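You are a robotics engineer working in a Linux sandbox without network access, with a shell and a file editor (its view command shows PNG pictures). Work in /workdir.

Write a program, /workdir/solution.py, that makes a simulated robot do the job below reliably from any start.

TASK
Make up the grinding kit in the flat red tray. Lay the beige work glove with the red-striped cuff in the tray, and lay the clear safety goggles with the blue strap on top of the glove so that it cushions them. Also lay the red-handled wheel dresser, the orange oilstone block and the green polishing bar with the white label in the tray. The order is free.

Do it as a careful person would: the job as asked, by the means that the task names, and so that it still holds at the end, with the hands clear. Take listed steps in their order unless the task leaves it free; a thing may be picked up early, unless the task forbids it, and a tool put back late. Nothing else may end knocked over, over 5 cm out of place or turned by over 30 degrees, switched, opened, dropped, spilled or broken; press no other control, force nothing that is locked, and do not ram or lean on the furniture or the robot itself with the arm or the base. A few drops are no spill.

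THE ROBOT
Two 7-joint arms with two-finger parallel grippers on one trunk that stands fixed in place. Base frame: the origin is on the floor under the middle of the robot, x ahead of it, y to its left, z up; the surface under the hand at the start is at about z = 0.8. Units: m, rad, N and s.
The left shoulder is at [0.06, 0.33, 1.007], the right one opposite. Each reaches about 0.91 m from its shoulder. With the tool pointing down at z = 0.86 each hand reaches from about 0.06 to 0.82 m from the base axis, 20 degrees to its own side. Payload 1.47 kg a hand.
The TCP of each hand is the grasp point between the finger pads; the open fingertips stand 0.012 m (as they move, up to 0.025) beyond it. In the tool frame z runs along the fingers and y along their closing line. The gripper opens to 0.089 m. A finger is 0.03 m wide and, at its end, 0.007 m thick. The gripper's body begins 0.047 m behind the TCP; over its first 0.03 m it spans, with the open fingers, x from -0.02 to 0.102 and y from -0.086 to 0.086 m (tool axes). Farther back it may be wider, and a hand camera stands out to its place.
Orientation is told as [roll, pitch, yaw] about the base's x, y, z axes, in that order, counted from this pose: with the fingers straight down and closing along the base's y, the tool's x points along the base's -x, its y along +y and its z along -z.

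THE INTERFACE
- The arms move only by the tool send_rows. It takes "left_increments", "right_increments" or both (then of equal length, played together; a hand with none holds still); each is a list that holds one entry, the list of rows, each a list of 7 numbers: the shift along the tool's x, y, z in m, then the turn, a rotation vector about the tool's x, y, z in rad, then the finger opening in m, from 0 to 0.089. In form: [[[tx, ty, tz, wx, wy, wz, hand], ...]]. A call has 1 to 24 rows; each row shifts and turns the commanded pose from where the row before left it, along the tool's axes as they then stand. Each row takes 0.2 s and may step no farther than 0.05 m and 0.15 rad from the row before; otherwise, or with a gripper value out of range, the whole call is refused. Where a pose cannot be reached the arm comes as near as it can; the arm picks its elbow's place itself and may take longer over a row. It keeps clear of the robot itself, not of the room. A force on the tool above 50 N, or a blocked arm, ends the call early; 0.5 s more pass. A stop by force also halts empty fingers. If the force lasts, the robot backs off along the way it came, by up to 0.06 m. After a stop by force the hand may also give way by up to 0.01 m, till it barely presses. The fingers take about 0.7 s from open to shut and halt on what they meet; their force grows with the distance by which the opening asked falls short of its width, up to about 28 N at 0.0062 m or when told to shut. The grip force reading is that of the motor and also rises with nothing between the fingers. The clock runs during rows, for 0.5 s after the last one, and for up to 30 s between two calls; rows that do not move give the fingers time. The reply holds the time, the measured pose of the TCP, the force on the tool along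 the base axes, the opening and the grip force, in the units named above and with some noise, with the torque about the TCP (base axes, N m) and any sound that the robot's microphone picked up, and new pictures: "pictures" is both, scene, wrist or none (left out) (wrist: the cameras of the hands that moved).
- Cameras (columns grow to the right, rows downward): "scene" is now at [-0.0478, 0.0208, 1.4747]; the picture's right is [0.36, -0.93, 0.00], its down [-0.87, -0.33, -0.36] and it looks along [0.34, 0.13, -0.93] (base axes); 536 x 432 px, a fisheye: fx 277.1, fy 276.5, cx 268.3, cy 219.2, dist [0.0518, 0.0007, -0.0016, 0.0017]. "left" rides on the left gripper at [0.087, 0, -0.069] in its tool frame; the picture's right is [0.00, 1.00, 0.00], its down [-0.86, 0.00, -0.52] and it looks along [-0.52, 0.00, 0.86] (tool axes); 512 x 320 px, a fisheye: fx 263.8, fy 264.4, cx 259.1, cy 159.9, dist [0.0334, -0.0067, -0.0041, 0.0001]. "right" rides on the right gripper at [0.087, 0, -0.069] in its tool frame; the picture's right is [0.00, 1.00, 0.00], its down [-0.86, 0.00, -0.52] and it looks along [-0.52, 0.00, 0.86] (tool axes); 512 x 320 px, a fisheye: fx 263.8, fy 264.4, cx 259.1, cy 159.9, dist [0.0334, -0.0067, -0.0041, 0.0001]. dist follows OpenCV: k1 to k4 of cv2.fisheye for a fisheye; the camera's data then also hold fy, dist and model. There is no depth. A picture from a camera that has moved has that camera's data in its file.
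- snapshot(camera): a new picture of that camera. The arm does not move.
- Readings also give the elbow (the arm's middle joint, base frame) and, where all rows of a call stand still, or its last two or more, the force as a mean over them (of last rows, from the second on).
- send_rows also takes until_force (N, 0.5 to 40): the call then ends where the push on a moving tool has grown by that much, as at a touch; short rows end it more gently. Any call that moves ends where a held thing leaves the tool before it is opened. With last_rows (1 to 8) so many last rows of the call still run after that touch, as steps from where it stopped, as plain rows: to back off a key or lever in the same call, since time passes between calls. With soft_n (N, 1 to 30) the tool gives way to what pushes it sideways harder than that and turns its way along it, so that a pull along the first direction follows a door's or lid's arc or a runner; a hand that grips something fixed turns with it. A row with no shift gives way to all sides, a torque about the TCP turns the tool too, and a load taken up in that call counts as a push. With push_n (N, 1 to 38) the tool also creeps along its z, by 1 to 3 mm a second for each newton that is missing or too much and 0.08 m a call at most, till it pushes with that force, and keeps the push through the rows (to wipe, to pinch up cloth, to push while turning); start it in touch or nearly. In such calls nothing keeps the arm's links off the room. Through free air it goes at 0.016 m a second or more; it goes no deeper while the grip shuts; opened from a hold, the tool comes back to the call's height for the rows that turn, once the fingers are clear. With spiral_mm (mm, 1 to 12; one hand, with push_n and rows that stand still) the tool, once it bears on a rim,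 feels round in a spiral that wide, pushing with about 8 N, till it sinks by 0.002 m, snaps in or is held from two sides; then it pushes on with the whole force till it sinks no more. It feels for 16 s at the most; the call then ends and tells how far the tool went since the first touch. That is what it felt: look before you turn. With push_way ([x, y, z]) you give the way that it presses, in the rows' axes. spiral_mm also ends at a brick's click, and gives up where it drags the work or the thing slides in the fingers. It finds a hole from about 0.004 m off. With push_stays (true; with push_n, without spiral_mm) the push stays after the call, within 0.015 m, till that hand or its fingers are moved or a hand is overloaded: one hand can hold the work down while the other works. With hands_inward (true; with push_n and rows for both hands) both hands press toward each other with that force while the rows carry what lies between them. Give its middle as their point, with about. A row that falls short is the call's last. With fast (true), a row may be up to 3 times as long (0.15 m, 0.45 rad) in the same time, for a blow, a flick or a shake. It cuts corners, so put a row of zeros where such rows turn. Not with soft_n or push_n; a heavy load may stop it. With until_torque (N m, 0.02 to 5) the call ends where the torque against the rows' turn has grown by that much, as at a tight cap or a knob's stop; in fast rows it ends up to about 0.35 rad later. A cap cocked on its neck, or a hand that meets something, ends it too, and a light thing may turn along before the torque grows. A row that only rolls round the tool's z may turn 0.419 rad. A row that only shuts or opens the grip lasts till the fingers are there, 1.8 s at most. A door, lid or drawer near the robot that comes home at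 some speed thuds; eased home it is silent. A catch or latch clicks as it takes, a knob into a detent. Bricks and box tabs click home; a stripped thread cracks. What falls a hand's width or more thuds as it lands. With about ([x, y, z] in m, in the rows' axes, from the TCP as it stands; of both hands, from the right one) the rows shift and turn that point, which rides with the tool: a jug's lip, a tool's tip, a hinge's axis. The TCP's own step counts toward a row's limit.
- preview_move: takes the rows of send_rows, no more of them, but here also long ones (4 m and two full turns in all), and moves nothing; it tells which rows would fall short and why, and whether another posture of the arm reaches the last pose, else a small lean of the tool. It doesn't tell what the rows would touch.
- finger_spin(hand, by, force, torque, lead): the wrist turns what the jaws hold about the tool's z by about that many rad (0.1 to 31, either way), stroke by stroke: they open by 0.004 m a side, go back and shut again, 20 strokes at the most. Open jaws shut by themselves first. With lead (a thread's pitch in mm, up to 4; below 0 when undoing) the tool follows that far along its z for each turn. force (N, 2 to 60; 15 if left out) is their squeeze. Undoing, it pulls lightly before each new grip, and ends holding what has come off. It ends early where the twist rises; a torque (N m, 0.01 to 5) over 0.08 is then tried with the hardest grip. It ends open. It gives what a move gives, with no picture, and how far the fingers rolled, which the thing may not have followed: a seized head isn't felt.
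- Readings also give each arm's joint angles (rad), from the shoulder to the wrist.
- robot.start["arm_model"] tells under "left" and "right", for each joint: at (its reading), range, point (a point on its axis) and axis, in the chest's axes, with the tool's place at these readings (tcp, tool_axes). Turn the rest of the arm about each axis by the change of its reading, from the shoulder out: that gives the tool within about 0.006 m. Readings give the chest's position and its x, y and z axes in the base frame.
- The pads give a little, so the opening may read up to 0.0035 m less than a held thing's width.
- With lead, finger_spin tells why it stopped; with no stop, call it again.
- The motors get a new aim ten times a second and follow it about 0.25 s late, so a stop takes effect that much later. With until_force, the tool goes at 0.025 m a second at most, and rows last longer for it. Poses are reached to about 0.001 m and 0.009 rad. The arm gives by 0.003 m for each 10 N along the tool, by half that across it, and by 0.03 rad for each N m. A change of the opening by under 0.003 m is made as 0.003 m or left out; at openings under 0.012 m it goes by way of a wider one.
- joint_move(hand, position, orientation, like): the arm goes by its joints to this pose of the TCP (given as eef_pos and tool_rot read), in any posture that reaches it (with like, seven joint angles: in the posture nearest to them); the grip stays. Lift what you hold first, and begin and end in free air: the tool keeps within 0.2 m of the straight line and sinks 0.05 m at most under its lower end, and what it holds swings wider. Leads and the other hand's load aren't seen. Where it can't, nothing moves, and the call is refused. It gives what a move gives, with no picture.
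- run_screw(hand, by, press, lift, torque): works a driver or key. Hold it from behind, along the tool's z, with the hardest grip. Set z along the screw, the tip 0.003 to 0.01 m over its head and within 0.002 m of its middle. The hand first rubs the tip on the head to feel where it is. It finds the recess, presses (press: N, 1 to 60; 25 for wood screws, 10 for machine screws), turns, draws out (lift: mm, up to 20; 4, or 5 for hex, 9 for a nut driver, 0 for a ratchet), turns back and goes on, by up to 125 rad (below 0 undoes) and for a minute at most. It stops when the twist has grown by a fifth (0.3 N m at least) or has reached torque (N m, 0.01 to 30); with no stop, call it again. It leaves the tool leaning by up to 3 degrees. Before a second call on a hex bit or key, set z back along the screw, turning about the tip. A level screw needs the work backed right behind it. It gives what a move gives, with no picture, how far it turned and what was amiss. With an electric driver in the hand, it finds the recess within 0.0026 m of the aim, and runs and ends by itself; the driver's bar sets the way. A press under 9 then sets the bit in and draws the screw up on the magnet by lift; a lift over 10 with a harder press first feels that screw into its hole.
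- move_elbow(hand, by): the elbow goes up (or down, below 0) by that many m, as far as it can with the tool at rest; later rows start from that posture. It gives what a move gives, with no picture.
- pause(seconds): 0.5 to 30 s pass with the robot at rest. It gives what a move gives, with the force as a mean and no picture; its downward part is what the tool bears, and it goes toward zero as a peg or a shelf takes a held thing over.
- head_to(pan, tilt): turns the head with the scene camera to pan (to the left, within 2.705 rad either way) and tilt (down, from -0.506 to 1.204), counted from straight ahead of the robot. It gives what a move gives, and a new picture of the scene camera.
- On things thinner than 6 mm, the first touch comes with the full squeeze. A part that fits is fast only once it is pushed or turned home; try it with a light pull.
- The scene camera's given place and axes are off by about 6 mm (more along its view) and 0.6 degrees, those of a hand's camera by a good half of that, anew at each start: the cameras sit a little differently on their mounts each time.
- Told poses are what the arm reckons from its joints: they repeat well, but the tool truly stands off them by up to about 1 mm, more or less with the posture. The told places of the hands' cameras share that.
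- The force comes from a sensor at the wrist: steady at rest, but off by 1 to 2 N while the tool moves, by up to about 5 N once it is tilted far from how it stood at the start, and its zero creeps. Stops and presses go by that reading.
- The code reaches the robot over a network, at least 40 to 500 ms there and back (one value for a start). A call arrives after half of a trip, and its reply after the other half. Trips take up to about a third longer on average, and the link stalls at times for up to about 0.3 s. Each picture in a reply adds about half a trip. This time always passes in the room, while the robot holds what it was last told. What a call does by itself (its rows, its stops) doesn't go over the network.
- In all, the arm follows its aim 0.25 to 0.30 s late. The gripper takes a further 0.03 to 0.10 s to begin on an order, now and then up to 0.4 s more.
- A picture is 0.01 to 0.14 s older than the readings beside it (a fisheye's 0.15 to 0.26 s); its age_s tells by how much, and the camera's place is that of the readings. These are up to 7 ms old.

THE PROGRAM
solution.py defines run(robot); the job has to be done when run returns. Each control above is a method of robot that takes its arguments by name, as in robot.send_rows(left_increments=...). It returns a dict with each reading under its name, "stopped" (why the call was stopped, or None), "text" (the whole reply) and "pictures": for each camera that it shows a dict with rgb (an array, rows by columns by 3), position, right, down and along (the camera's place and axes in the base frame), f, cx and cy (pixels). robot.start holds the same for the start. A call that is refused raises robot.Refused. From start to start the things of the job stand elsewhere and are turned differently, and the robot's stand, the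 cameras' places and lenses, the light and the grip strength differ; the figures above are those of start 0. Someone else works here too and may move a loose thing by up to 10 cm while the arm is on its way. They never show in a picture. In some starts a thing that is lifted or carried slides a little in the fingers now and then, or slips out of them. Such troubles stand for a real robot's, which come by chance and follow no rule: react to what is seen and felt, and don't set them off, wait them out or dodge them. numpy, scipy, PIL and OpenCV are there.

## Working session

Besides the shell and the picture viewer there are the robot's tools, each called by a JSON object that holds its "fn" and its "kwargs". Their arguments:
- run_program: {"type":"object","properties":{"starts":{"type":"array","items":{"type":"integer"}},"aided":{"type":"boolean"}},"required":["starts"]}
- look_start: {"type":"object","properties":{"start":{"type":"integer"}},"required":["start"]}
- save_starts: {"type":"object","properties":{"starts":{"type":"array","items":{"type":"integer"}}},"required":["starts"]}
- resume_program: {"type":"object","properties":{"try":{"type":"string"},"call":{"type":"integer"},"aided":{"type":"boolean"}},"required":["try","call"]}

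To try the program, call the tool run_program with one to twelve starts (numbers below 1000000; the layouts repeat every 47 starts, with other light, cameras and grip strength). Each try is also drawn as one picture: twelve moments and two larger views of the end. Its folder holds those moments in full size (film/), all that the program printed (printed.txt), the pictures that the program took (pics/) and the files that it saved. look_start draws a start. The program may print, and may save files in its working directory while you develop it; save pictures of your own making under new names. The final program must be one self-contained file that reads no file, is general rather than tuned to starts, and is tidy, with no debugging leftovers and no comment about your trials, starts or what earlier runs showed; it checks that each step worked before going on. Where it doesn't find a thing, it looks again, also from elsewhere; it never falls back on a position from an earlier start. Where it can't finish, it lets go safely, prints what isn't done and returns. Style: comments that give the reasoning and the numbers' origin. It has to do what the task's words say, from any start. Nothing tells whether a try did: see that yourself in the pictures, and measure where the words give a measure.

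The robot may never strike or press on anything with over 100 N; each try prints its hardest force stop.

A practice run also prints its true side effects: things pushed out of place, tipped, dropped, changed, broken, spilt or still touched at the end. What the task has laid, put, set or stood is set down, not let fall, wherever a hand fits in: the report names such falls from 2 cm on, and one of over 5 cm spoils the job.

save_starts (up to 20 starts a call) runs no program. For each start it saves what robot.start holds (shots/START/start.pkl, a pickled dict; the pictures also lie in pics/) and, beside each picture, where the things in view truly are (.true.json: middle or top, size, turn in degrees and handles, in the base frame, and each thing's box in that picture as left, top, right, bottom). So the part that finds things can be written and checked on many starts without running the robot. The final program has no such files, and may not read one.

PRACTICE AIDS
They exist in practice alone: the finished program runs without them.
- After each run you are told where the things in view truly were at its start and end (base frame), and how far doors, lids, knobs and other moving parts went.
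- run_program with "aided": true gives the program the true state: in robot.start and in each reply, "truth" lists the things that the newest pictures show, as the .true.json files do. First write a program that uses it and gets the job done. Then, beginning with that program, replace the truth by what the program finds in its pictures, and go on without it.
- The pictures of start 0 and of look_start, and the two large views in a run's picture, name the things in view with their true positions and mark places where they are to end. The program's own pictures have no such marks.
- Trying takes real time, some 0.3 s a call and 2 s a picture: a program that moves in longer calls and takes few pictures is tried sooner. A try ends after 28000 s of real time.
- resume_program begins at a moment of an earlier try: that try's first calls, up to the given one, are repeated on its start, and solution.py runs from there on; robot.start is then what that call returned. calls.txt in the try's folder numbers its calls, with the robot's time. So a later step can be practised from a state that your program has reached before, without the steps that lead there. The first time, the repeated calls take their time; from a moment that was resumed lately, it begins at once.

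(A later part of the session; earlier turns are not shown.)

```bash
cd /workdir && cat dev/src/d_job.py
```

```text
# --------------------------------------------------------------------- the job

# Parked out to the sides, the arms hide nothing of the bench from the head camera.
PARKING = {'left': np.array([0.17, 0.62, 1.12]), 'right': np.array([0.17, -0.62, 1.12])}
ELBOW_UP = [-1.2, -0.5, 0.0, 2.2, 0.0, 1.4, 0.0]    # joint angles near that pose, for both arms
TOUCH = 3.0         # N; a moving tool's force reading is off by up to 2 N
HEAVY = 5.0         # N; no thing weighs over 3 N, while lifting the tray's side takes over 7 N
VIEW_DISTANCE = {'tray': 0.42, 'glove': 0.34, 'goggles': 0.28}      # 0.24 for the tools
CLOSE = 0.008       # from those distances a sighting's doubt is less than this
ATTEMPTS = 24       # for each thing: enough for four falls, each with five slides and a new grip


class Job:
    """The robot's readings, what is known of the things, and the steps that change both."""

    def __init__(self, robot):
        self.robot = robot
        self.readings = dict(robot.start)
        self.opening = dict.fromkeys(HANDS, WIDEST)     # as last asked for
        self.parked = set()
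        self.mounts = {}        # each hand camera's error, see mount_error
        self.places = {}        # where each thing was last seen
        self.doubts = {}        # how far off each place that was seen may be
        self.area = None        # where the bench is known to be, see spanned
        self.attempts = dict.fromkeys(ORDER, 0)
        self.current = None     # the thing that is being worked on
        self.tare = 0.0         # the downward force that the hand read before it gripped
        self.flipped = False    # whether the glove lies on its other face
        self.slides = []        # each slide so far: from which place, and its heading
        self.dragged = np.zeros(2)      # how far slides have taken the tray along
        self.laid = set()       # what has been set down gently and not dropped since
        self.fumbled = set()    # what the fingers failed to lift from where it lies

    # ---- moving

    def call(self, control, **arguments):
        """Use one of the robot's controls and keep its readings."""
        reply = getattr(self.robot, control)(**arguments)
        self.readings.update(reply)
        return reply

    def pose(self, hand):
        """A hand's measured position and axes."""
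        turn = Rotation.from_euler('xyz', self.readings[hand + '_tool_rot']).as_matrix()
        return np.array(self.readings[hand + '_eef_pos']), turn @ ZERO_TURN

    def width(self, hand):
        return self.readings[hand + '_width']

    def weight(self, hand):
        return -self.readings[hand + '_force'][2]

    def play(self, hand, poses, **options):
        """One call through (position, axes, opening) steps; gives why it stopped, or None."""
        rows = [[*(a[1].T @ (b[0] - a[0])), *Rotation.from_matrix(a[1].T @ b[1]).as_rotvec(),
                 min(b[2], WIDEST)] for a, b in zip(poses, poses[1:])]
        self.opening[hand] = rows[-1][6]
        self.parked.discard(hand)
        rows = np.array(rows).tolist()
        return self.call('send_rows', **{hand + '_increments': [rows]}, **options)['stopped']

    def follow(self, hand, poses, step=0.045, opening=None, **options):
        """Move through the poses, by at most `step` a row; gives why it stopped, or None.

        The rows stay a tenth under the limits of 0.05 m and 0.15 rad, 24 of them to a call.
        """
        opening = self.opening[hand] if opening is None else opening
        steps = []
        for a, b in zip([self.pose(hand), *poses], poses):
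            angle = Rotation.from_matrix(a[1].T @ b[1]).magnitude()
            count = int(max(np.linalg.norm(b[0] - a[0]) / step, angle / 0.135)) + 1
            steps += zip(*between(a, b, np.arange(1, count + 1) / count), [opening] * count)
        for first in range(0, len(steps), 24):
            # Later calls go on from the commanded pose, which the step before names.
            before = steps[first - 1] if first else self.pose(hand)
            stopped = self.play(hand, [before, *steps[first:first + 24]], **options)
            if stopped:
                return stopped
        return None

    def reach(self, hand, poses, **options):
        """Follow an empty hand's way to its end.

        Coming off a thing that the fingers only touched stops a call as if it had been lost.
        """
        for _ in range(3):
            stopped = self.follow(hand, poses, **options)
            if not stopped or 'left the tool' not in stopped:
                break
            here = self.pose(hand)[0]
            poses = poses[int(np.argmin([np.linalg.norm(p[0] - here) for p in poses])):]
        if stopped or np.linalg.norm(self.pose(hand)[0] - poses[-1][0]) > 0.012:
            raise Setback(f'the {hand} hand did not get where it was sent ({stopped})')

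    def press_along(self, hand, goal, force, rows):
        """Move level to a pose's place and heading, pressing downwards all the way."""
        start = self.pose(hand)
        shares = np.r_[np.zeros(5), np.linspace(0, 1, rows + 1)]    # the push builds up first
        way = between(start, at_height(goal, start[0][2]), shares)
        self.play(hand, [(*pose, self.opening[hand]) for pose in zip(*way)],
                  push_n=force, push_way=(-UP @ start[1]).tolist())

    def set_fingers(self, hand, opening):
        here = self.pose(hand)
        self.play(hand, [here, (*here, opening)])

    def travel(self, hand, goal, opening=WIDEST):
        """Bring an empty hand to a pose, past all the things."""
        widest = max(opening, self.opening[hand])
        way, _ = route(hand, self.pose(hand), goal, widest, blocks(self.places))
        self.reach(hand, way, opening=opening)

    def lower(self, hand, goal, beyond=0.0):
        """Go to a pose and on downwards till a touch; gives how far above the pose it ended."""
        for _ in range(3):
            stopped = self.follow(hand, [raised(goal, -beyond)], step=0.005, until_force=TOUCH)
            if not stopped or 'left the tool' not in stopped:
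                break
        return self.pose(hand)[0][2] - goal[0][2]

    def rise(self, hand, by):
        """Draw an empty hand up out of the things, and back a little where it is stretched."""
        position, axes = self.pose(hand)
        back = unit((SHOULDER[hand] - position) * [1, 1, 0])
        excess = max(0.0, posture(hand, (position + by * UP, axes))[1] - 0.64)
        self.reach(hand, [(position + by * UP + excess * back, axes)], step=0.02)

    def park(self, hand):
        """Take an arm aside, and give it a posture with room in every joint."""
        if hand in self.parked:
            return
        goal = PARKING[hand], tool_axes(heading(PARKING[hand] - SHOULDER[hand]))
        turn = Rotation.from_matrix(goal[1] @ ZERO_TURN).as_euler('xyz')
        # A joint move may sink on its way: from low down, or if refused, rows go there first.
        for by_rows in (self.pose(hand)[0][2] < 1.0, True):
            if by_rows:
                self.travel(hand, goal)
            with contextlib.suppress(self.robot.Refused):
                self.call('joint_move', hand=hand, position=goal[0].tolist(),
                          orientation=turn.tolist(), like=ELBOW_UP)
                break
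        self.parked.add(hand)

    # ---- looking

    def photograph(self, hand):
        """A hand camera's picture, with the hand's own fingers masked."""
        self.call('pause', seconds=0.5)     # a picture is up to 0.26 s old: let the arm settle
        camera = self.call('snapshot', camera=hand)['pictures'][hand]
        points = finger_points(self.width(hand))
        fingers = [carried(points[side * points[:, 1] > 0], self.pose(hand)) for side in (-1, 1)]
        return Picture(camera, self.mounts.get(hand), fingers)

    def sight(self, picture, name, least=0.5):
        """A thing's sighting.  While it is being handled, the glove may take any of its shapes."""
        shapes = {'glove': ['flipped glove' if self.flipped else 'glove']}.get(name, [])
        if name == self.current == 'glove':
            shapes = ['glove', 'flipped glove', 'humped glove']
        return picture.find(name, self.places, least, shapes)

    def believe(self, name, sighting):
        """Keep a sighting's place, with the height of whatever lifts the thing off the ground."""
        place = sighting.place
        if name in ORDER:       # the places are kept in the order in which things came to lie
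            earlier = ['tray', *itertools.takewhile(lambda key: key != name, self.places)]
            below = {key: self.places[key] for key in earlier if key in self.places}
            place = place._replace(z=perch(name, place, below))
        if name == self.current == 'glove' and sighting.doubt < CLOSE:
            # A flat glove matches its model by over 0.75, a tilted one by under 0.7.
            if sighting.shape == 'humped glove' or sighting.match < 0.72:
                place = place._replace(z=max(place.z, TRAY_FLOOR + 0.03))
            else:
                self.flipped = sighting.shape == 'flipped glove'
        self.places[name], self.doubts[place] = place, sighting.doubt

    def note(self, picture, sought=None):
        """Bring the places up to date; gives the names of what the picture shows.

        A look from afar does not overrule a closer one, unless the thing has plainly moved.
        sought: what the picture was aimed at.  It is accepted even if it lies askew, which
        the tray never does.
        """
        seen = set()
        for name in SIZE:
            old = self.places.get(name)
            sighting = self.sight(picture, name, 0.3 if name == sought != 'tray' else 0.5)
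            if sighting:
                seen.add(name)
                if (sighting.doubt < max(CLOSE, 1.3 * self.doubts.get(old, 1))
                        or apart(old, sighting.place) > 3 * sighting.doubt):
                    self.believe(name, sighting)
        return seen

    def overview(self):
        """The head camera's picture."""
        self.call('pause', seconds=0.5)
        return Picture(self.call('snapshot', camera='scene')['pictures']['scene'])

    def survey(self):
        """Look at everything from the head, with the arms out of the way."""
        for hand in HANDS:
            self.park(hand)
        self.call('head_to', pan=0.2, tilt=0.85)    # this takes in the whole bench
        self.note(self.overview())

    def view(self, hand, place, distance, towards=None, plumb=False):
        """A hand camera's picture of a place.

        towards: a heading for the hand's camera side.  plumb: look straight down instead.
        """
        self.park(other(hand))
        target = to_base(place, 0.012 * UP)
        if plumb:
            axes = tool_axes(heading(target - SHOULDER[hand]), SIGHT)
        else:
            axes = tool_axes(heading(self.pose(hand)[1][:, 0]) if towards is None else towards)
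        self.travel(hand, lookout(hand, target, axes, distance, blocks(self.places)))
        return self.photograph(hand)

    def locate(self, name):
        """A thing's place.  If unknown, it is looked for from the head, then from each hand."""
        if name not in self.places:
            self.survey()
        # From 0.45 m, looks at these five points cover all of the bench that the arms reach.
        for x, y in ((0.6, 0.0), (0.7, 0.45), (0.4, 0.4), (0.7, -0.35), (0.4, -0.3)):
            if name not in self.places:
                self.note(self.view(HANDS[y < 0], Place(x, y, 0, BENCH), 0.45))
        if name not in self.places:
            raise DeadEnd(f'cannot find the {name}')
        return self.places[name]

    def inspect(self, hand, name, towards=None):
        """Measure a thing from close by; gives the names of all that the picture showed.

        After a mishap it may lie at any height, which only misleads a slanting look.
        """
        distance, plumb = VIEW_DISTANCE.get(name, 0.24), self.attempts.get(name, 0) > 1
        for _ in range(3):
            place = self.locate(name)
            seen = self.note(self.view(hand, place, distance, towards, plumb), name)
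            if name not in seen:
                del self.places[name]
            elif np.hypot(self.places[name].x - place.x, self.places[name].y - place.y) < 0.05:
                return seen
        raise DeadEnd(f'cannot make out the {name} from close by')

    def calibrate(self, hand):
        """Find a hand camera's error, which is 5 mm at the bench, from three looks at the tray."""
        for _ in range(2):
            tray = self.locate('tray')
            outwards = heading(to_base(tray, 0 * UP) - SHOULDER[hand])
            pictures = [self.view(hand, tray, VIEW_DISTANCE['tray'], outwards + turn)
                        for turn in (1.5, 0, -1.5)]
            trays = [picture.find('tray', self.places) for picture in pictures]
            # The looks only belong together if nobody moved the tray between them.
            if all(trays) and all(apart(t.place, trays[1].place) < 0.03 for t in trays):
                self.mounts[hand] = mount_error(pictures, trays[1].place)
            for picture in pictures:
                self.note(picture)
            if hand in self.mounts:
                return

    # ---- one thing

    def lies_well(self, name):
        """Whether a thing, as last seen, lies where the task wants it."""
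        if not (name in self.places and support(name) in self.places):
            return False
        place = self.places[name]
        if name == 'goggles':       # the frame and the strap's back both stand on the glove
            feet = to_own(self.places['glove'], to_base(place, [(0, -0.045, 0), (0, 0.04, 0)]))
            return self.lies_well('glove') and (abs(feet[:, :2]) < [0.115, 0.062]).all()
        points = to_own(self.places['tray'], to_base(place, outline(name)))
        return place.z < TRAY_FLOOR + 0.005 and (abs(points[:, :2]) < TRAY_ROOM + 0.004).all()

    def undone(self):
        """What has not been laid in its place.  A thing that only fell there is among it."""
        return [name for name in ORDER if not (name in self.laid and self.lies_well(name))]

    def waiting(self, but=None):
        """What is still to be tried."""
        return [name for name in self.undone() if name != but and self.attempts[name] < ATTEMPTS]

    def plan(self, name):
        """The best way to move a thing from where it lies now, or None."""
        self.locate(name)
        self.locate(support(name))
        if name == 'glove':
            return plan_glove(self.places, self.flipped)
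        if name == 'goggles':
            return plan_goggles(self.places)
        return plan_tool(name, self.places, self.waiting(name))

    def approach(self, name):
        """Measure a thing, plan, and bring the open hand over it; None if there is no plan.

        Someone may move the thing meanwhile, so a last look has to show it still there.
        That look is too close to measure by; if it is in doubt, the thing is measured anew.
        """
        place, can = self.locate(name), self.places.get('can')
        if can and np.hypot(can.x - place.x, can.y - place.y) < 0.28:
            # The hand will come near the can, whose foot may be hidden from the head.
            self.note(self.view(nearer_hand(can), can, 0.46), 'can')
        plan, before = self.plan(name), None
        for _ in range(4):
            if plan:
                axes = pose_at(self.places[name], plan.pick)[1]
                self.inspect(plan.hand, name, heading(axes[:, 0]))
            else:
                self.inspect(nearer_hand(self.places[name]), name)
            plan, place = self.plan(name), self.places[name]
            if plan is None:
                return None
            self.park(other(plan.hand))
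            over = raised(pose_at(place, plan.pick), hover_height(name))
            self.travel(plan.hand, over, plan.opening)
            sighting = self.sight(self.photograph(plan.hand), name)
            if any(witness and apart(witness, place) < 0.012
                   for witness in (sighting and sighting.place, before)):
                return plan
            before = place
        raise Setback(f'cannot find the {name} twice at the same place')

    def holds(self, hand, name):
        """Whether the fingers stand about as far apart as the thing is thick.

        Pads and glove give way in the grip, and a thing that is held askew reads wider.
        """
        return -0.012 < self.width(hand) - HOLD[name].width < 0.022

    def descend(self, name, plan, beyond=0.0):
        """Sink the open fingers to their first pose at a thing; gives how far above it they end."""
        hand, pose = plan.hand, pose_at(self.places[name], plan.pick)
        above, self.tare = at_height(pose, self.pose(hand)[0][2]), self.weight(hand)
        if np.linalg.norm(above[0] - self.pose(hand)[0]) > 0.004:
            self.reach(hand, [above])
        short = self.lower(hand, pose, beyond)
        if short > 0.007:
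            self.fumbled.add(name)
            raise Setback(f'the fingers met something above the {name}')
        return short

    def grip(self, name, hand):
        """Shut the fingers with their full force, and make sure that they hold the thing."""
        self.laid.discard(name)
        # What lies across something gives a shallow grip.  Unless it then comes up
        # cleanly, it is slid off before the next try.
        if self.places[name].z > foot_height(name, self.places[name], self.places) + 0.005:
            self.fumbled.add(name)
        self.set_fingers(hand, 0.0)
        if not self.holds(hand, name):
            self.fumbled.add(name)
            raise Setback(f'the fingers did not close on the {name}')

    def haul(self, name, hand, poses, **options):
        """Move a held thing; gives why the move stopped, or None."""
        stopped = self.follow(hand, poses, **options)
        if not self.holds(hand, name):
            self.places[name] = Place(*self.pose(hand)[0][:2], 0, BENCH)    # to be looked for here
            raise Setback(f'the {name} slipped out of the fingers')
        return stopped

    def lift(self, name, hand, by):
        """Raise a gripped thing, and make sure that it comes up alone.

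        A call also stops where the thing merely settles in the fingers.
        """
        goal = raised(self.pose(hand), by)
        del self.places[name]
        if all(self.haul(name, hand, [goal], step=0.013) for _ in range(3)):
            raise Setback(f'the {name} does not come up')
        if self.weight(hand) - self.tare > HEAVY:
            self.fumbled.add(name)
            raise Setback(f'something came up with the {name}')
        self.fumbled.discard(name)

    def carry(self, name, hand, goal, load, gripped):
        """Carry a held thing to a pose.  load: its points, measured from the TCP.

        A thing that has slid down in the fingers would drag the light tray along.  A slide
        of 10 mm shows as about 1 mm in the opening, so that is compared with the one it
        was `gripped` at before each stretch, and after a slide the way goes on higher.
        """
        obstacles, first = blocks(self.places, [name]), self.pose(hand)
        for higher in (0.0, 0.03):
            start = raised(self.pose(hand), higher)
            points = load @ rot(UP, heading(start[1][:, 0]) - heading(first[1][:, 0])).T
            way, _ = route(hand, start, raised(goal, higher), gripped, obstacles, points, self.area)
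            for stretch in np.array_split(np.arange(len(way)), len(way) // 7 + 1):
                slid = not higher and abs(self.width(hand) - gripped) > 0.0011
                if slid or self.haul(name, hand, [way[i] for i in stretch], step=0.032):
                    break
            else:
                return
        raise Setback(f'the way with the {name} is barred')

    def seize(self, name, plan):
        """Sink the fingers beside a thing and grip it; gives how high over its usual grip.

        A thing that lies across another is somewhere between that one's top and the ground.
        The fingers sink as far as they can without getting the other between them too.
        """
        hand, place = plan.hand, self.places[name]
        jaws = carried(shutting(name, plan.opening), pose_at(place._replace(z=0), plan.pick))
        levels = [block[-1] + 0.003 - HOLD[name].floor for block in blocks(self.places, [name])
                  if clearance(jaws, [block]) < 0.002]
        spare = max(place.z - max([foot_height(name, place, self.places), *levels]), 0)
        higher = self.descend(name, plan, beyond=spare) + spare
        if higher > 0.003:      # they stand on something: leave room for their tips' swing
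            swing = overhang(HOLD[name].width) - overhang(plan.opening) + 0.002
            self.reach(hand, [raised(self.pose(hand), swing)])
        self.grip(name, hand)
        return higher

    def move_thing(self, name, plan):
        """Take a tool or the goggles to the planned spot and set it down by touch."""
        hand, place = plan.hand, self.places[name]
        higher = self.seize(name, plan)
        load, gripped = to_base(place, outline(name)) - self.pose(hand)[0], self.width(hand)
        height = CARRY + 0.01 * (name == 'goggles')     # they pass over the tools and the glove
        self.lift(name, hand, height)
        target = place_on(self.places[support(name)], plan.spot)
        goal = pose_at(target, plan.hold)
        self.carry(name, hand, raised(goal, BENCH + height + higher - target.z), load, gripped)
        self.lower(hand, goal, beyond=0.004)
        held = self.holds(hand, name)
        self.set_fingers(hand, min(WIDEST, max(self.width(hand), HOLD[name].width) + 2 * EASE))
        self.places[name] = target
        self.rise(hand, hover_height(name))
        if not held:
            raise Setback(f'the {name} slipped out just over the tray')

    def pinch_glove(self, plan):
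        """Come down astride the glove's edge, push up to it, and pinch the glove into a ridge."""
        hand, glove = plan.hand, self.places['glove']
        clear = self.descend('glove', plan, beyond=glove.z - BENCH + 0.006) + 0.003
        self.laid.discard('glove')
        push = [raised(pose_at(glove, pose), clear) for pose in (plan.pick, plan.steps[0])]
        self.reach(hand, push, step=0.004)
        # 8 N keeps the glove under the inner fingertip; four still rows let that push build up.
        steps = plan.steps
        for _ in range(3):
            if len(steps) > 2:
                self.play(hand, [steps[0]] * 4 + steps, push_n=8)
                steps = [step for step in steps if step[2] < self.width(hand) + 0.002]
        self.grip('glove', hand)

    def move_glove(self, plan):
        """Lift the glove by a pinch and drape it over the planned spot."""
        hand, glove = plan.hand, self.places['glove']
        self.pinch_glove(plan)
        # It hangs narrower than it lay, and may swing its cuff by 10 degrees.
        hanging = outline('glove') * [1, -0.9 if self.flipped else 0.9, 0] - GLOVE_HANG * UP
        load = to_base(glove, hanging) - self.pose(hand)[0]
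        self.lift('glove', hand, GLOVE_HANG + CARRY)
        target = place_on(self.places['tray'], plan.spot)
        above, landed, down = (pose_at(target, pose) for pose in plan.hold)
        self.carry('glove', hand, above, load, self.width(hand))
        self.haul('glove', hand, [landed], step=0.01, until_force=TOUCH)
        # A push of 10 N sinks the hand about as fast as the glove unfolds, and spreads it flat.
        self.press_along(hand, down, 10, 19)
        self.lower(hand, down)
        held = self.holds(hand, 'glove')
        self.set_fingers(hand, 0.07)
        self.places['glove'] = target
        self.rise(hand, 0.08)
        if not held:
            raise Setback('the glove slipped out just over the tray')

    def slide(self, name, plan):
        """Press two fingertips on a thing and slide it to the planned place.

        One that lies across the rim may hook on it, and the tray slides at 2 N.  So the
        head then watches the tray after every 35 mm, and the slide ends if it comes along.
        """
        hand, place = plan.hand, self.places[name]
        start, end = pose_at(place, plan.pick), pose_at(plan.spot, plan.pick)
        clear = SIZE[name][2] - PRESS[name].top + 0.045
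        self.park(other(hand))
        self.travel(hand, raised(start, clear), plan.opening)
        self.lower(hand, start, beyond=place.z - BENCH + 0.005)
        astride = perch(name, place._replace(z=0), {'tray': self.places['tray']}) > 0
        before = astride and self.overview().find('tray', self.places, 0.3)
        way = apart(place, plan.spot)
        count = int(way / 0.035) + 1 if before else 1
        self.places[name] = plan.spot
        for goal in zip(*between(start, end, np.arange(1, count + 1) / count)):
            # 6 N is several times a thing's weight, so that the pads take it along.
            self.press_along(hand, goal, 6, int(np.clip(way / count / 0.006, 4, 19)))
            after = before and self.overview().find('tray', {'tray': before.place}, 0.3)
            if after and apart(before.place, after.place) > 0.015:
                self.dragged += np.subtract(after.place, before.place)[:2]
                break
        self.rise(hand, clear)

    def free(self, name):
        """Slide a thing to where it can be gripped."""
        self.fumbled.discard(name)
        self.inspect(nearer_hand(self.locate(name)), name)
        self.locate('tray')
        place = self.places[name]
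        vain = [angle for start, angle in self.slides if apart(start, place) < 0.012]
        plan = plan_freeing(name, self.places, self.area, self.flipped, self.dragged, vain)
        if plan is None:
            raise DeadEnd(f'there is no way to grip or to slide the {name}')
        self.slides.append((place, heading(np.subtract(plan.spot, place))))
        self.laid.discard(name)
        self.slide(name, plan)

    def arrange_glove(self):
        """Slide the glove aside till it lies wholly inside and leaves room for the rest."""
        for _ in range(3):
            plan = plan_arranging(self.places, self.waiting('glove'))
            if plan is None:
                return
            self.slide('glove', plan)
            self.review(plan.hand)

    def review(self, hand):
        """Look into the tray; what was laid there and does not show gets a look of its own."""
        unseen = self.laid - self.inspect(hand, 'tray')
        for name in unseen - ({'glove'} if 'goggles' in self.laid else set()):  # they hide it
            self.inspect(hand, name)

    def put(self, name):
        """One attempt at one thing, ending with a look at how it lies."""
        self.current = name
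        self.attempts[name] += 1
        if self.attempts[name] > 1:     # the mishap may have shifted the light tray
            self.inspect(nearer_hand(self.locate('tray')), 'tray')
        plan = None if name in self.fumbled else self.approach(name)
        if plan is None:
            return self.free(name)
        if name == 'glove':
            self.move_glove(plan)
        else:
            self.move_thing(name, plan)
        self.laid.add(name)
        self.review(plan.hand)
        if name == 'glove':
            self.arrange_glove()

    def let_go(self):
        """After a setback: set down whatever a hand still holds, and get the hands clear."""
        for hand in set(HANDS) - self.parked:
            if self.opening[hand] == 0 and self.width(hand) > 0.008:
                # With the TCP 27 mm up, shut fingertips are just clear of the tray's floor.
                self.lower(hand, at_height(self.pose(hand), BENCH + 0.027))
            if self.opening[hand] == 0:
                self.set_fingers(hand, min(WIDEST, self.width(hand) + 2 * EASE))
            for _ in range(3):
                if self.pose(hand)[0][2] < BENCH + 0.1:
                    self.follow(hand, [at_height(self.pose(hand), BENCH + 0.11)], step=0.02)

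    def attempt(self, step, *arguments):
        """Run a step.  If it fails, say why and make ready for the next."""
        try:
            step(*arguments)
        except (Setback, self.robot.Refused) as setback:
            print(f'Setback: {setback}')
            if self.current and isinstance(setback, DeadEnd):
                self.attempts[self.current] += 5    # so four dead ends use up a thing's attempts
            self.let_go()

    def work(self):
        """Do what is not done yet, till a last look with the arms parked finds nothing to do."""
        self.attempt(self.survey)
        for hand in ('right', 'left'):
            self.attempt(self.calibrate, hand)
        if 'tray' not in self.places:
            return
        self.area = spanned(self.places)
        surveyed = False
        while True:
            due = [name for name in self.waiting() if name != 'goggles' or self.lies_well('glove')]
            if due:
                self.attempt(self.put, due[0])
            elif surveyed:
                return
            else:
                self.current = None
                self.attempt(self.survey)
            surveyed = not due


def run(robot):
    """Do the job, and say how it ended."""
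    job = Job(robot)
    job.work()
    undone = job.undone()
    print('Not done: ' + ', '.join(undone) if undone else 'The kit is made up.')
```

```bash
cd /workdir && cat dev/src/a_base.py
```

```text
"""Make up the grinding kit in the red tray.

The head camera finds the things roughly and the hand cameras measure them from
close by, by fitting a small coloured model of each to the pictures.  A planner
shares the tray out and picks grips that the arms reach without touching
anything else.  Each thing is carried low, set down by touch and looked at
again; what is not where it belongs is done anew.

Units are m, rad and N.  The things' sizes and colours, and how the glove bends, were
measured in hand-camera pictures and by touch; the robot's figures come from its
description.  Plans are compared by a cost without unit: 1 is a slight awkwardness,
such as a hand pitched by 0.6 rad, and NEVER marks what cannot be done.
"""
import contextlib
import itertools
from collections import namedtuple

import cv2
import numpy as np
from scipy.spatial import ConvexHull
from scipy.spatial.transform import Rotation

# ------------------------------------------------------------------ the things

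BENCH = 0.800                       # height of the bench top
TRAY_FLOOR = BENCH + 0.002
TRAY_ROOM = np.array([0.204, 0.144])    # half the tray's inner length and width

# Length (a thing's own u axis), width (v) and height.  The glove's fingers and
# the dresser's head point along +u; the goggles' lens faces -v.
SIZE = {
    'tray': (0.420, 0.300, 0.025),
    'glove': (0.270, 0.156, 0.026),
    'goggles': (0.164, 0.159, 0.076),
    'bar': (0.120, 0.035, 0.030),
    'stone': (0.120, 0.040, 0.020),
    'dresser': (0.150, 0.036, 0.023),
    'can': (0.062, 0.062, 0.240),   # not part of the job, only to be kept clear of
}
# The glove's outline, from the cuff round the thumb and the fingers.
GLOVE_SHAPE = np.array([(-0.125, 0.082), (-0.042, 0.064), (0.055, 0.083), (0.062, 0.060),
                        (0.115, 0.058), (0.133, 0.015), (0.128, -0.030), (0.100, -0.064),
                        (-0.045, -0.064), (-0.125, -0.084), (-0.135, -0.030)])
TOOLS = ('bar', 'stone', 'dresser')
# The glove needs the most room to be laid down, and the tall goggles would be
# in the hands' way, so they come last.
ORDER = ('glove',) + TOOLS + ('goggles',)

# Where a thing is: its middle, the heading of its u axis, the height of its foot.
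Place = namedtuple('Place', 'x y yaw z')


class Setback(Exception):
    """A step did not work out; the thing has to be looked for and tried again."""


class DeadEnd(Setback):
    """A setback that trying again will seldom mend."""


def support(name):
    """What a thing is to be laid on."""
    return 'glove' if name == 'goggles' else 'tray'


# -------------------------------------------------------------------- geometry

EX, EY, UP = np.eye(3)


def rot(axis, angle):
    """Rotation matrices about a unit axis; angle may be an array."""
    k = np.cross(np.eye(3), axis)
    angle = np.asarray(angle, float)[..., None, None]
    return np.eye(3) + np.sin(angle) * k + (1 - np.cos(angle)) * (k @ k)


def unit(v):
    return v / (np.linalg.norm(v, axis=-1, keepdims=True) + 1e-12)


def wrap(angle):
    return (angle + np.pi) % (2 * np.pi) - np.pi


def heading(v):
    """Where a vector points, seen from above."""
    return np.arctan2(v[..., 1], v[..., 0])


def to_base(place, points):
    """Points given in a thing's own axes, in the base frame."""
    return np.asarray(points) @ rot(UP, place.yaw).T + [place.x, place.y, place.z]


def to_own(place, points):
    """Points of the base frame, in a thing's own axes."""
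    return (np.asarray(points) - [place.x, place.y, place.z]) @ rot(UP, place.yaw)


def pose_at(place, pose):
    """A tool pose (position, axes) given in a thing's own axes, in the base frame."""
    return to_base(place, pose[0]), rot(UP, place.yaw) @ pose[1]


def place_on(under, spot):
    """The place that a spot (a Place in the axes of the thing under it) stands for."""
    x, y, z = to_base(under, [spot.x, spot.y, spot.z])
    return Place(x, y, wrap(under.yaw + spot.yaw), z)


def raised(pose, by):
    return pose[0] + by * UP, pose[1]


def at_height(pose, z):
    return raised(pose, z - pose[0][2])


def apart(a, b):
    """About how far the parts of a hand-sized thing move from place a to place b."""
    return np.hypot(a.x - b.x, a.y - b.y) + 0.06 * abs(wrap(a.yaw - b.yaw))


def outline(name, step=0.015):
    """Points round a thing's foot, in its own axes."""
    corners = np.array([(-1, 1), (1, 1), (1, -1), (-1, -1)]) * SIZE[name][:2] / 2
    corners = GLOVE_SHAPE if name == 'glove' else corners
    sides = [np.linspace(a, b, int(np.linalg.norm(b - a) / step) + 1, endpoint=False)
             for a, b in zip(corners, np.roll(corners, -1, 0))]
    return np.vstack(sides) @ np.eye(2, 3)


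def cover(name, step):
    """Points that tell what a thing lies on.  The glove may hide a tool under its middle."""
    scales = (1, 0.6, 0.2) if name == 'glove' else (1,)
    return np.vstack([scale * outline(name, step / scale) for scale in scales])


def blocks(places, leave_out=()):
    """The things as upright blocks: rows of x, y, yaw, half length, half width, top."""
    rows = []
    for name, place in places.items():
        if name in leave_out:
            continue
        length, width, height = SIZE[name]
        if name == 'tray':          # four walls, 6 mm thick
            parts = [(s * 0.207, 0, 0.003, width / 2, height) for s in (-1, 1)]
            parts += [(0, s * 0.147, length / 2, 0.003, height) for s in (-1, 1)]
        elif name == 'goggles':     # the tall frame, and the lower strap behind it
            parts = [(0, -0.038, length / 2, 0.042, height), (0, 0.04, 0.078, 0.04, 0.05)]
        elif name == 'can':         # widened: it is seen less exactly, and topples easily
            parts = [(0, 0, length / 2 + 0.005, width / 2 + 0.005, height + 0.01)]
        else:
            parts = [(0, 0, length / 2, width / 2, height)]
        for u, v, half_u, half_v, top in parts:
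            x, y, z = to_base(place, [u, v, top])
            rows.append((x, y, place.yaw, half_u, half_v, z))
    return rows


def clearance(points, obstacles):
    """Least distance from each set of points (..., n, 3) to the blocks; below 0 inside."""
    least = np.full(points.shape[:-2], 1.0)
    for x, y, yaw, half_u, half_v, top in obstacles:
        dx, dy, c, s = points[..., 0] - x, points[..., 1] - y, np.cos(yaw), np.sin(yaw)
        beyond = np.stack([abs(dx * c + dy * s) - half_u, abs(dy * c - dx * s) - half_v,
                           points[..., 2] - top])
        distance = np.sqrt((np.maximum(beyond, 0) ** 2).sum(0)) + np.minimum(beyond.max(0), 0)
        least = np.minimum(least, distance.min(-1))
    return least


def perch(name, place, below):
    """The top of the highest thing that a thing lies across by 6 mm or more, else its foot."""
    inner = cover(name, 0.004) * (1 - 0.012 / np.array(SIZE[name]))
    points = to_base(place._replace(z=BENCH), inner)
    return max([place.z] + [block[-1] for block in blocks(below, [name, 'goggles', 'can'])
                            if clearance(points, [block]) < 0])


def spanned(places):
    """The sides of the area that the things span.  There, at least, the bench is under a thing."""
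    points = [to_base(place, outline(name) * (name != 'glove'))     # the glove may overhang
              for name, place in places.items()]
    return ConvexHull(np.vstack(points)[:, :2], qhull_options='QJ').equations


def outside(area, points):
    """How far points lie outside an area; below 0 inside."""
    return (points[..., :2] @ area[:, :2].T + area[:, 2]).max(-1)


# ---------------------------------------------------------------- arm and hand

HANDS = ('left', 'right')
SHOULDER = {'left': np.array([0.06, 0.33, 1.007]), 'right': np.array([0.06, -0.33, 1.007])}
# From robot.start['arm_model']: the two long links, the kink between the forearm's
# line and its joint axis, and the TCP's place along and off the last joint's axis.
UPPER_ARM, FOREARM, FOREARM_KINK, HAND_LENGTH, WRIST_OFFSET = 0.298, 0.351, 0.222, 0.247, 0.076
WIDEST = 0.089
CAMERA = np.array([0.087, 0.0, -0.069])     # the hand camera, in tool axes
SIGHT = 0.47    # this far off the tool's axis it sees a thing in the middle, clear of the fingers
ZERO_TURN = np.diag([-1.0, 1.0, -1.0])      # the tool's axes at roll = pitch = yaw = 0
NEVER = 1e6                                 # the cost of what cannot be done


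def other(hand):
    return HANDS[hand == 'left']


def nearer_hand(place):
    return HANDS[int(place.y < 0)]


def tool_axes(towards, pitch=0.0, roll=0.0):
    """Fingers down and the camera side heading `towards`; pitch lifts that side."""
    return rot(UP, towards) @ rot(EX, roll) @ rot(EY, -np.asarray(pitch)) @ np.diag([1.0, -1, -1])


def overhang(opening):
    """How far the fingertips stand beyond the TCP: they swing on links 55 mm long."""
    return np.sqrt(0.055 ** 2 - (opening / 2 - 0.009) ** 2) - 0.0293


def finger_points(opening):
    """Points on the two fingers, in tool axes; the first twelve are the tips."""
    profile = [(0, 0), (0.007, 0), (0.011, 0.008), (0.012, 0.022), (0.012, 0.035),
               (0.024, 0.048), (0.040, 0.060)]      # outwards from the pad, back from the tip
    return np.array([(x, side * (opening / 2 + out), overhang(opening) - back)
                     for out, back in profile for side in (-1, 1) for x in (-0.015, 0, 0.015)])


def hand_points(opening):
    """Points on the whole hand.  The body is as told, and narrows with the opening."""
    half = max(0.05, opening / 2 + 0.042)
    ys = np.linspace(-half, half, 5)
    body = [(x, y, -0.047) for x in np.linspace(-0.02, 0.102, 5) for y in ys]
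    body += [(x, y, z) for z in (-0.08, -0.13) for x in (-0.04, 0.035, 0.11) for y in ys]
    body += [(0.05 * np.cos(a), 0.05 * np.sin(a), z)
             for z in (-0.18, -0.23) for a in np.arange(8) * np.pi / 4]
    return np.vstack([finger_points(opening), body])


def carried(points, pose):
    """Points in tool axes, in the base frame for each of many poses."""
    return points @ np.swapaxes(pose[1], -1, -2) + pose[0][..., None, :]


def posture(hand, pose):
    """The elbow-up arm for tool poses: its wrist, its reach, the wrist's bend and twist.

    The wrist joint sits off the tool's axis, on the forearm's side, so wrist and
    forearm are found in turns.  The twist is 0 with the camera facing outwards.
    """
    position, axes = pose
    along = axes[..., 2]
    forearm = unit((position - SHOULDER[hand]) * [1, 1, 0])
    bend = np.ones(position.shape[:-1])
    for _ in range(4):
        # The arm passes a straight wrist without flipping it, by moving its elbow.
        side = forearm + 1.5 * np.maximum(0.5 - bend, 0)[..., None] * UP
        outwards = unit(side - (side * along).sum(-1, keepdims=True) * along)
        wrist = position - HAND_LENGTH * along - WRIST_OFFSET * outwards
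        line = wrist - SHOULDER[hand]
        reach = np.linalg.norm(line, axis=-1)
        cosine = (FOREARM ** 2 + reach ** 2 - UPPER_ARM ** 2) / (2 * FOREARM * reach)
        slope = np.arcsin(line[..., 2] / reach) - np.arccos(np.clip(cosine, -1, 1)) - FOREARM_KINK
        forearm = (np.cos(slope)[..., None] * unit(line * [1, 1, 0])
                   + np.sin(slope)[..., None] * UP)
        bend = np.arctan2((forearm * outwards).sum(-1), (forearm * along).sum(-1))
    twist = np.arctan2((outwards * axes[..., 1]).sum(-1), (outwards * axes[..., 0]).sum(-1))
    return wrist, reach, bend, twist


def penalty(value, easy, limit):
    """0 on the easy side, growing to 2 at the limit, and beyond that twice NEVER and more."""
    share = np.maximum((value - easy) / (limit - easy), 0)
    return 2 * np.where(share > 1, NEVER * share, share ** 2)


def strain(hand, pose):
    """What tool poses cost the arm.

    It is stretched out at 0.649 m; a straight wrist is a singularity; the last
    joint ends at 3.05 rad.  Near each of these the elbow would swing about.
    Within 0.245 m of the other shoulder, seen from above, the hand meets that arm.
    """
    _, reach, bend, twist = posture(hand, pose)
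    across = -np.sign(SHOULDER[hand][1]) * pose[0][..., 1]      # towards the other arm
    room = np.linalg.norm((pose[0] - SHOULDER[other(hand)])[..., :2], axis=-1)
    return (penalty(reach, 0.60, 0.642) + penalty(reach, 0.26, 0.17)
            + 4 * penalty(bend, 0.6, -0.25) + penalty(abs(twist), 2.1, 2.75)
            + 2 * penalty(across, 0.1, 0.42) + 2 * penalty(room, 0.32, 0.245))


def crowding(gap):
    """What a gap costs: the things' places are known to about 3 mm."""
    return 2 * penalty(gap, 0.022, 0.003)


def effort(hand, pose, opening, obstacles):
    """Strain, plus the cost of coming near the obstacles with hand or wrist."""
    pose = np.broadcast_arrays(pose[0], pose[1][..., 0])[0], pose[1]
    points = carried(hand_points(opening), pose)
    wrist = posture(hand, pose)[0][..., None, :]
    gap = np.minimum(clearance(points, obstacles), clearance(wrist, obstacles) - 0.07)
    too_low = points[..., 18:, 2].min(-1) < BENCH + 0.006      # all but the fingers' ends
    return strain(hand, pose) + crowding(gap) + NEVER * too_low


def between(a, b, shares, turn=None):
    """Poses at shares (0 to 1) of the way from a to b, turning by `turn` about the upright."""
    if turn is None:
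        turn = wrap(heading(b[1][:, 0]) - heading(a[1][:, 0]))
    rest = Rotation.from_matrix(a[1].T @ rot(UP, -turn) @ b[1]).as_rotvec()
    axes = rot(UP, turn * shares) @ a[1] @ rot(unit(rest), np.linalg.norm(rest) * shares)
    return a[0] + shares[:, None] * (b[0] - a[0]), axes


def route(hand, start, goal, opening, obstacles, load=None, area=None):
    """The cheapest of a family of ways from start to goal: a list of poses, and its cost.

    The ways rise by more or less, bow towards the shoulder (a far hand cannot turn
    freely) or away from it, and do their turning early or late.
    load: points on what the hand holds, measured from the TCP at the start.  As it
    may slip, its middle is kept over the area where the bench is known to be.
    """
    swing = wrap(heading(goal[0] - SHOULDER[hand]) - heading(start[0] - SHOULDER[hand]))
    # Of the two ways round, take the one that does not pass the last joint's end.
    turn = swing + posture(hand, goal)[3] - posture(hand, start)[3]
    turn += wrap(heading(goal[1][:, 0]) - heading(start[1][:, 0]) - turn)
    shares = np.linspace(0, 1, 25)
    timings = (shares, np.clip(1.6 * shares - 0.6, 0, 1), np.clip(1.6 * shares, 0, 1))
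    inwards = unit((SHOULDER[hand] - (start[0] + goal[0]) / 2) * [1, 1, 0])
    best, best_cost = None, np.inf
    for rise, bow, timing in itertools.product((0, 0.02, 0.045, 0.09, 0.16),
                                               (0, 0.05, -0.07, 0.1, 0.17), timings):
        cost = (20 if load is None else 100) * rise + 10 * abs(bow) + 0.2 * (timing is not shares)
        if cost >= best_cost:
            continue
        positions = between(start, goal, shares)[0]
        positions += np.outer(bow * np.sin(np.pi * shares), inwards)
        positions[:, 2] = np.maximum(positions[:, 2], min(start[0][2], goal[0][2]) + rise)
        way = positions, between(start, goal, timing, turn)[1]
        costs = effort(hand, way, opening, obstacles)
        if load is not None:
            points = carried(load, (positions, rot(UP, turn * timing)))
            costs += (penalty(clearance(points, obstacles), 0.012, 0.003)
                      + 100 * np.maximum(outside(area, points.mean(1)), 0))
        cost += costs.max() + costs.mean()
        if cost < best_cost:
            best, best_cost = way, cost
    # One pose for every 30 mm, or for every 0.12 rad, describes the way well enough.
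    count = max(np.linalg.norm(np.diff(best[0], axis=0), axis=1).sum() / 0.03, abs(turn) / 0.12, 1)
    keep = np.unique(np.linspace(0, 24, int(np.ceil(count)) + 1).round().astype(int))
    return list(zip(best[0][keep], best[1][keep])) + [goal], best_cost


def lookout(hand, target, axes, distance, obstacles):
    """A pose near the given axes from which the hand camera sees the target.

    Leaning the hand outwards brings far targets in reach, but a slanting look
    measures less well.  The TCP stays 60 to 100 mm over the bench at the least.
    """
    sight = CAMERA + distance * np.array([-np.sin(SIGHT), 0, np.cos(SIGHT)])
    sideways = np.cross(unit((target - SHOULDER[hand]) * [1, 1, 0]), UP)
    leans, turns = np.array(list(itertools.product(np.arange(-0.4, 0.95, 0.1),
                                                   np.arange(-3, 3.1, 0.5)))).T
    options = rot(sideways, leans) @ rot(UP, turns) @ axes
    poses = target - options @ sight, options
    steepness = np.arccos(-(options @ unit(sight - CAMERA))[:, 2])
    costs = (effort(hand, poses, WIDEST, obstacles) + 2 * abs(leans) + abs(turns)
             + penalty(steepness, 0.5, 1.1) + penalty(poses[0][:, 2], BENCH + 0.1, BENCH + 0.06))
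    best = costs.argmin()
    return poses[0][best], poses[1][best]
```

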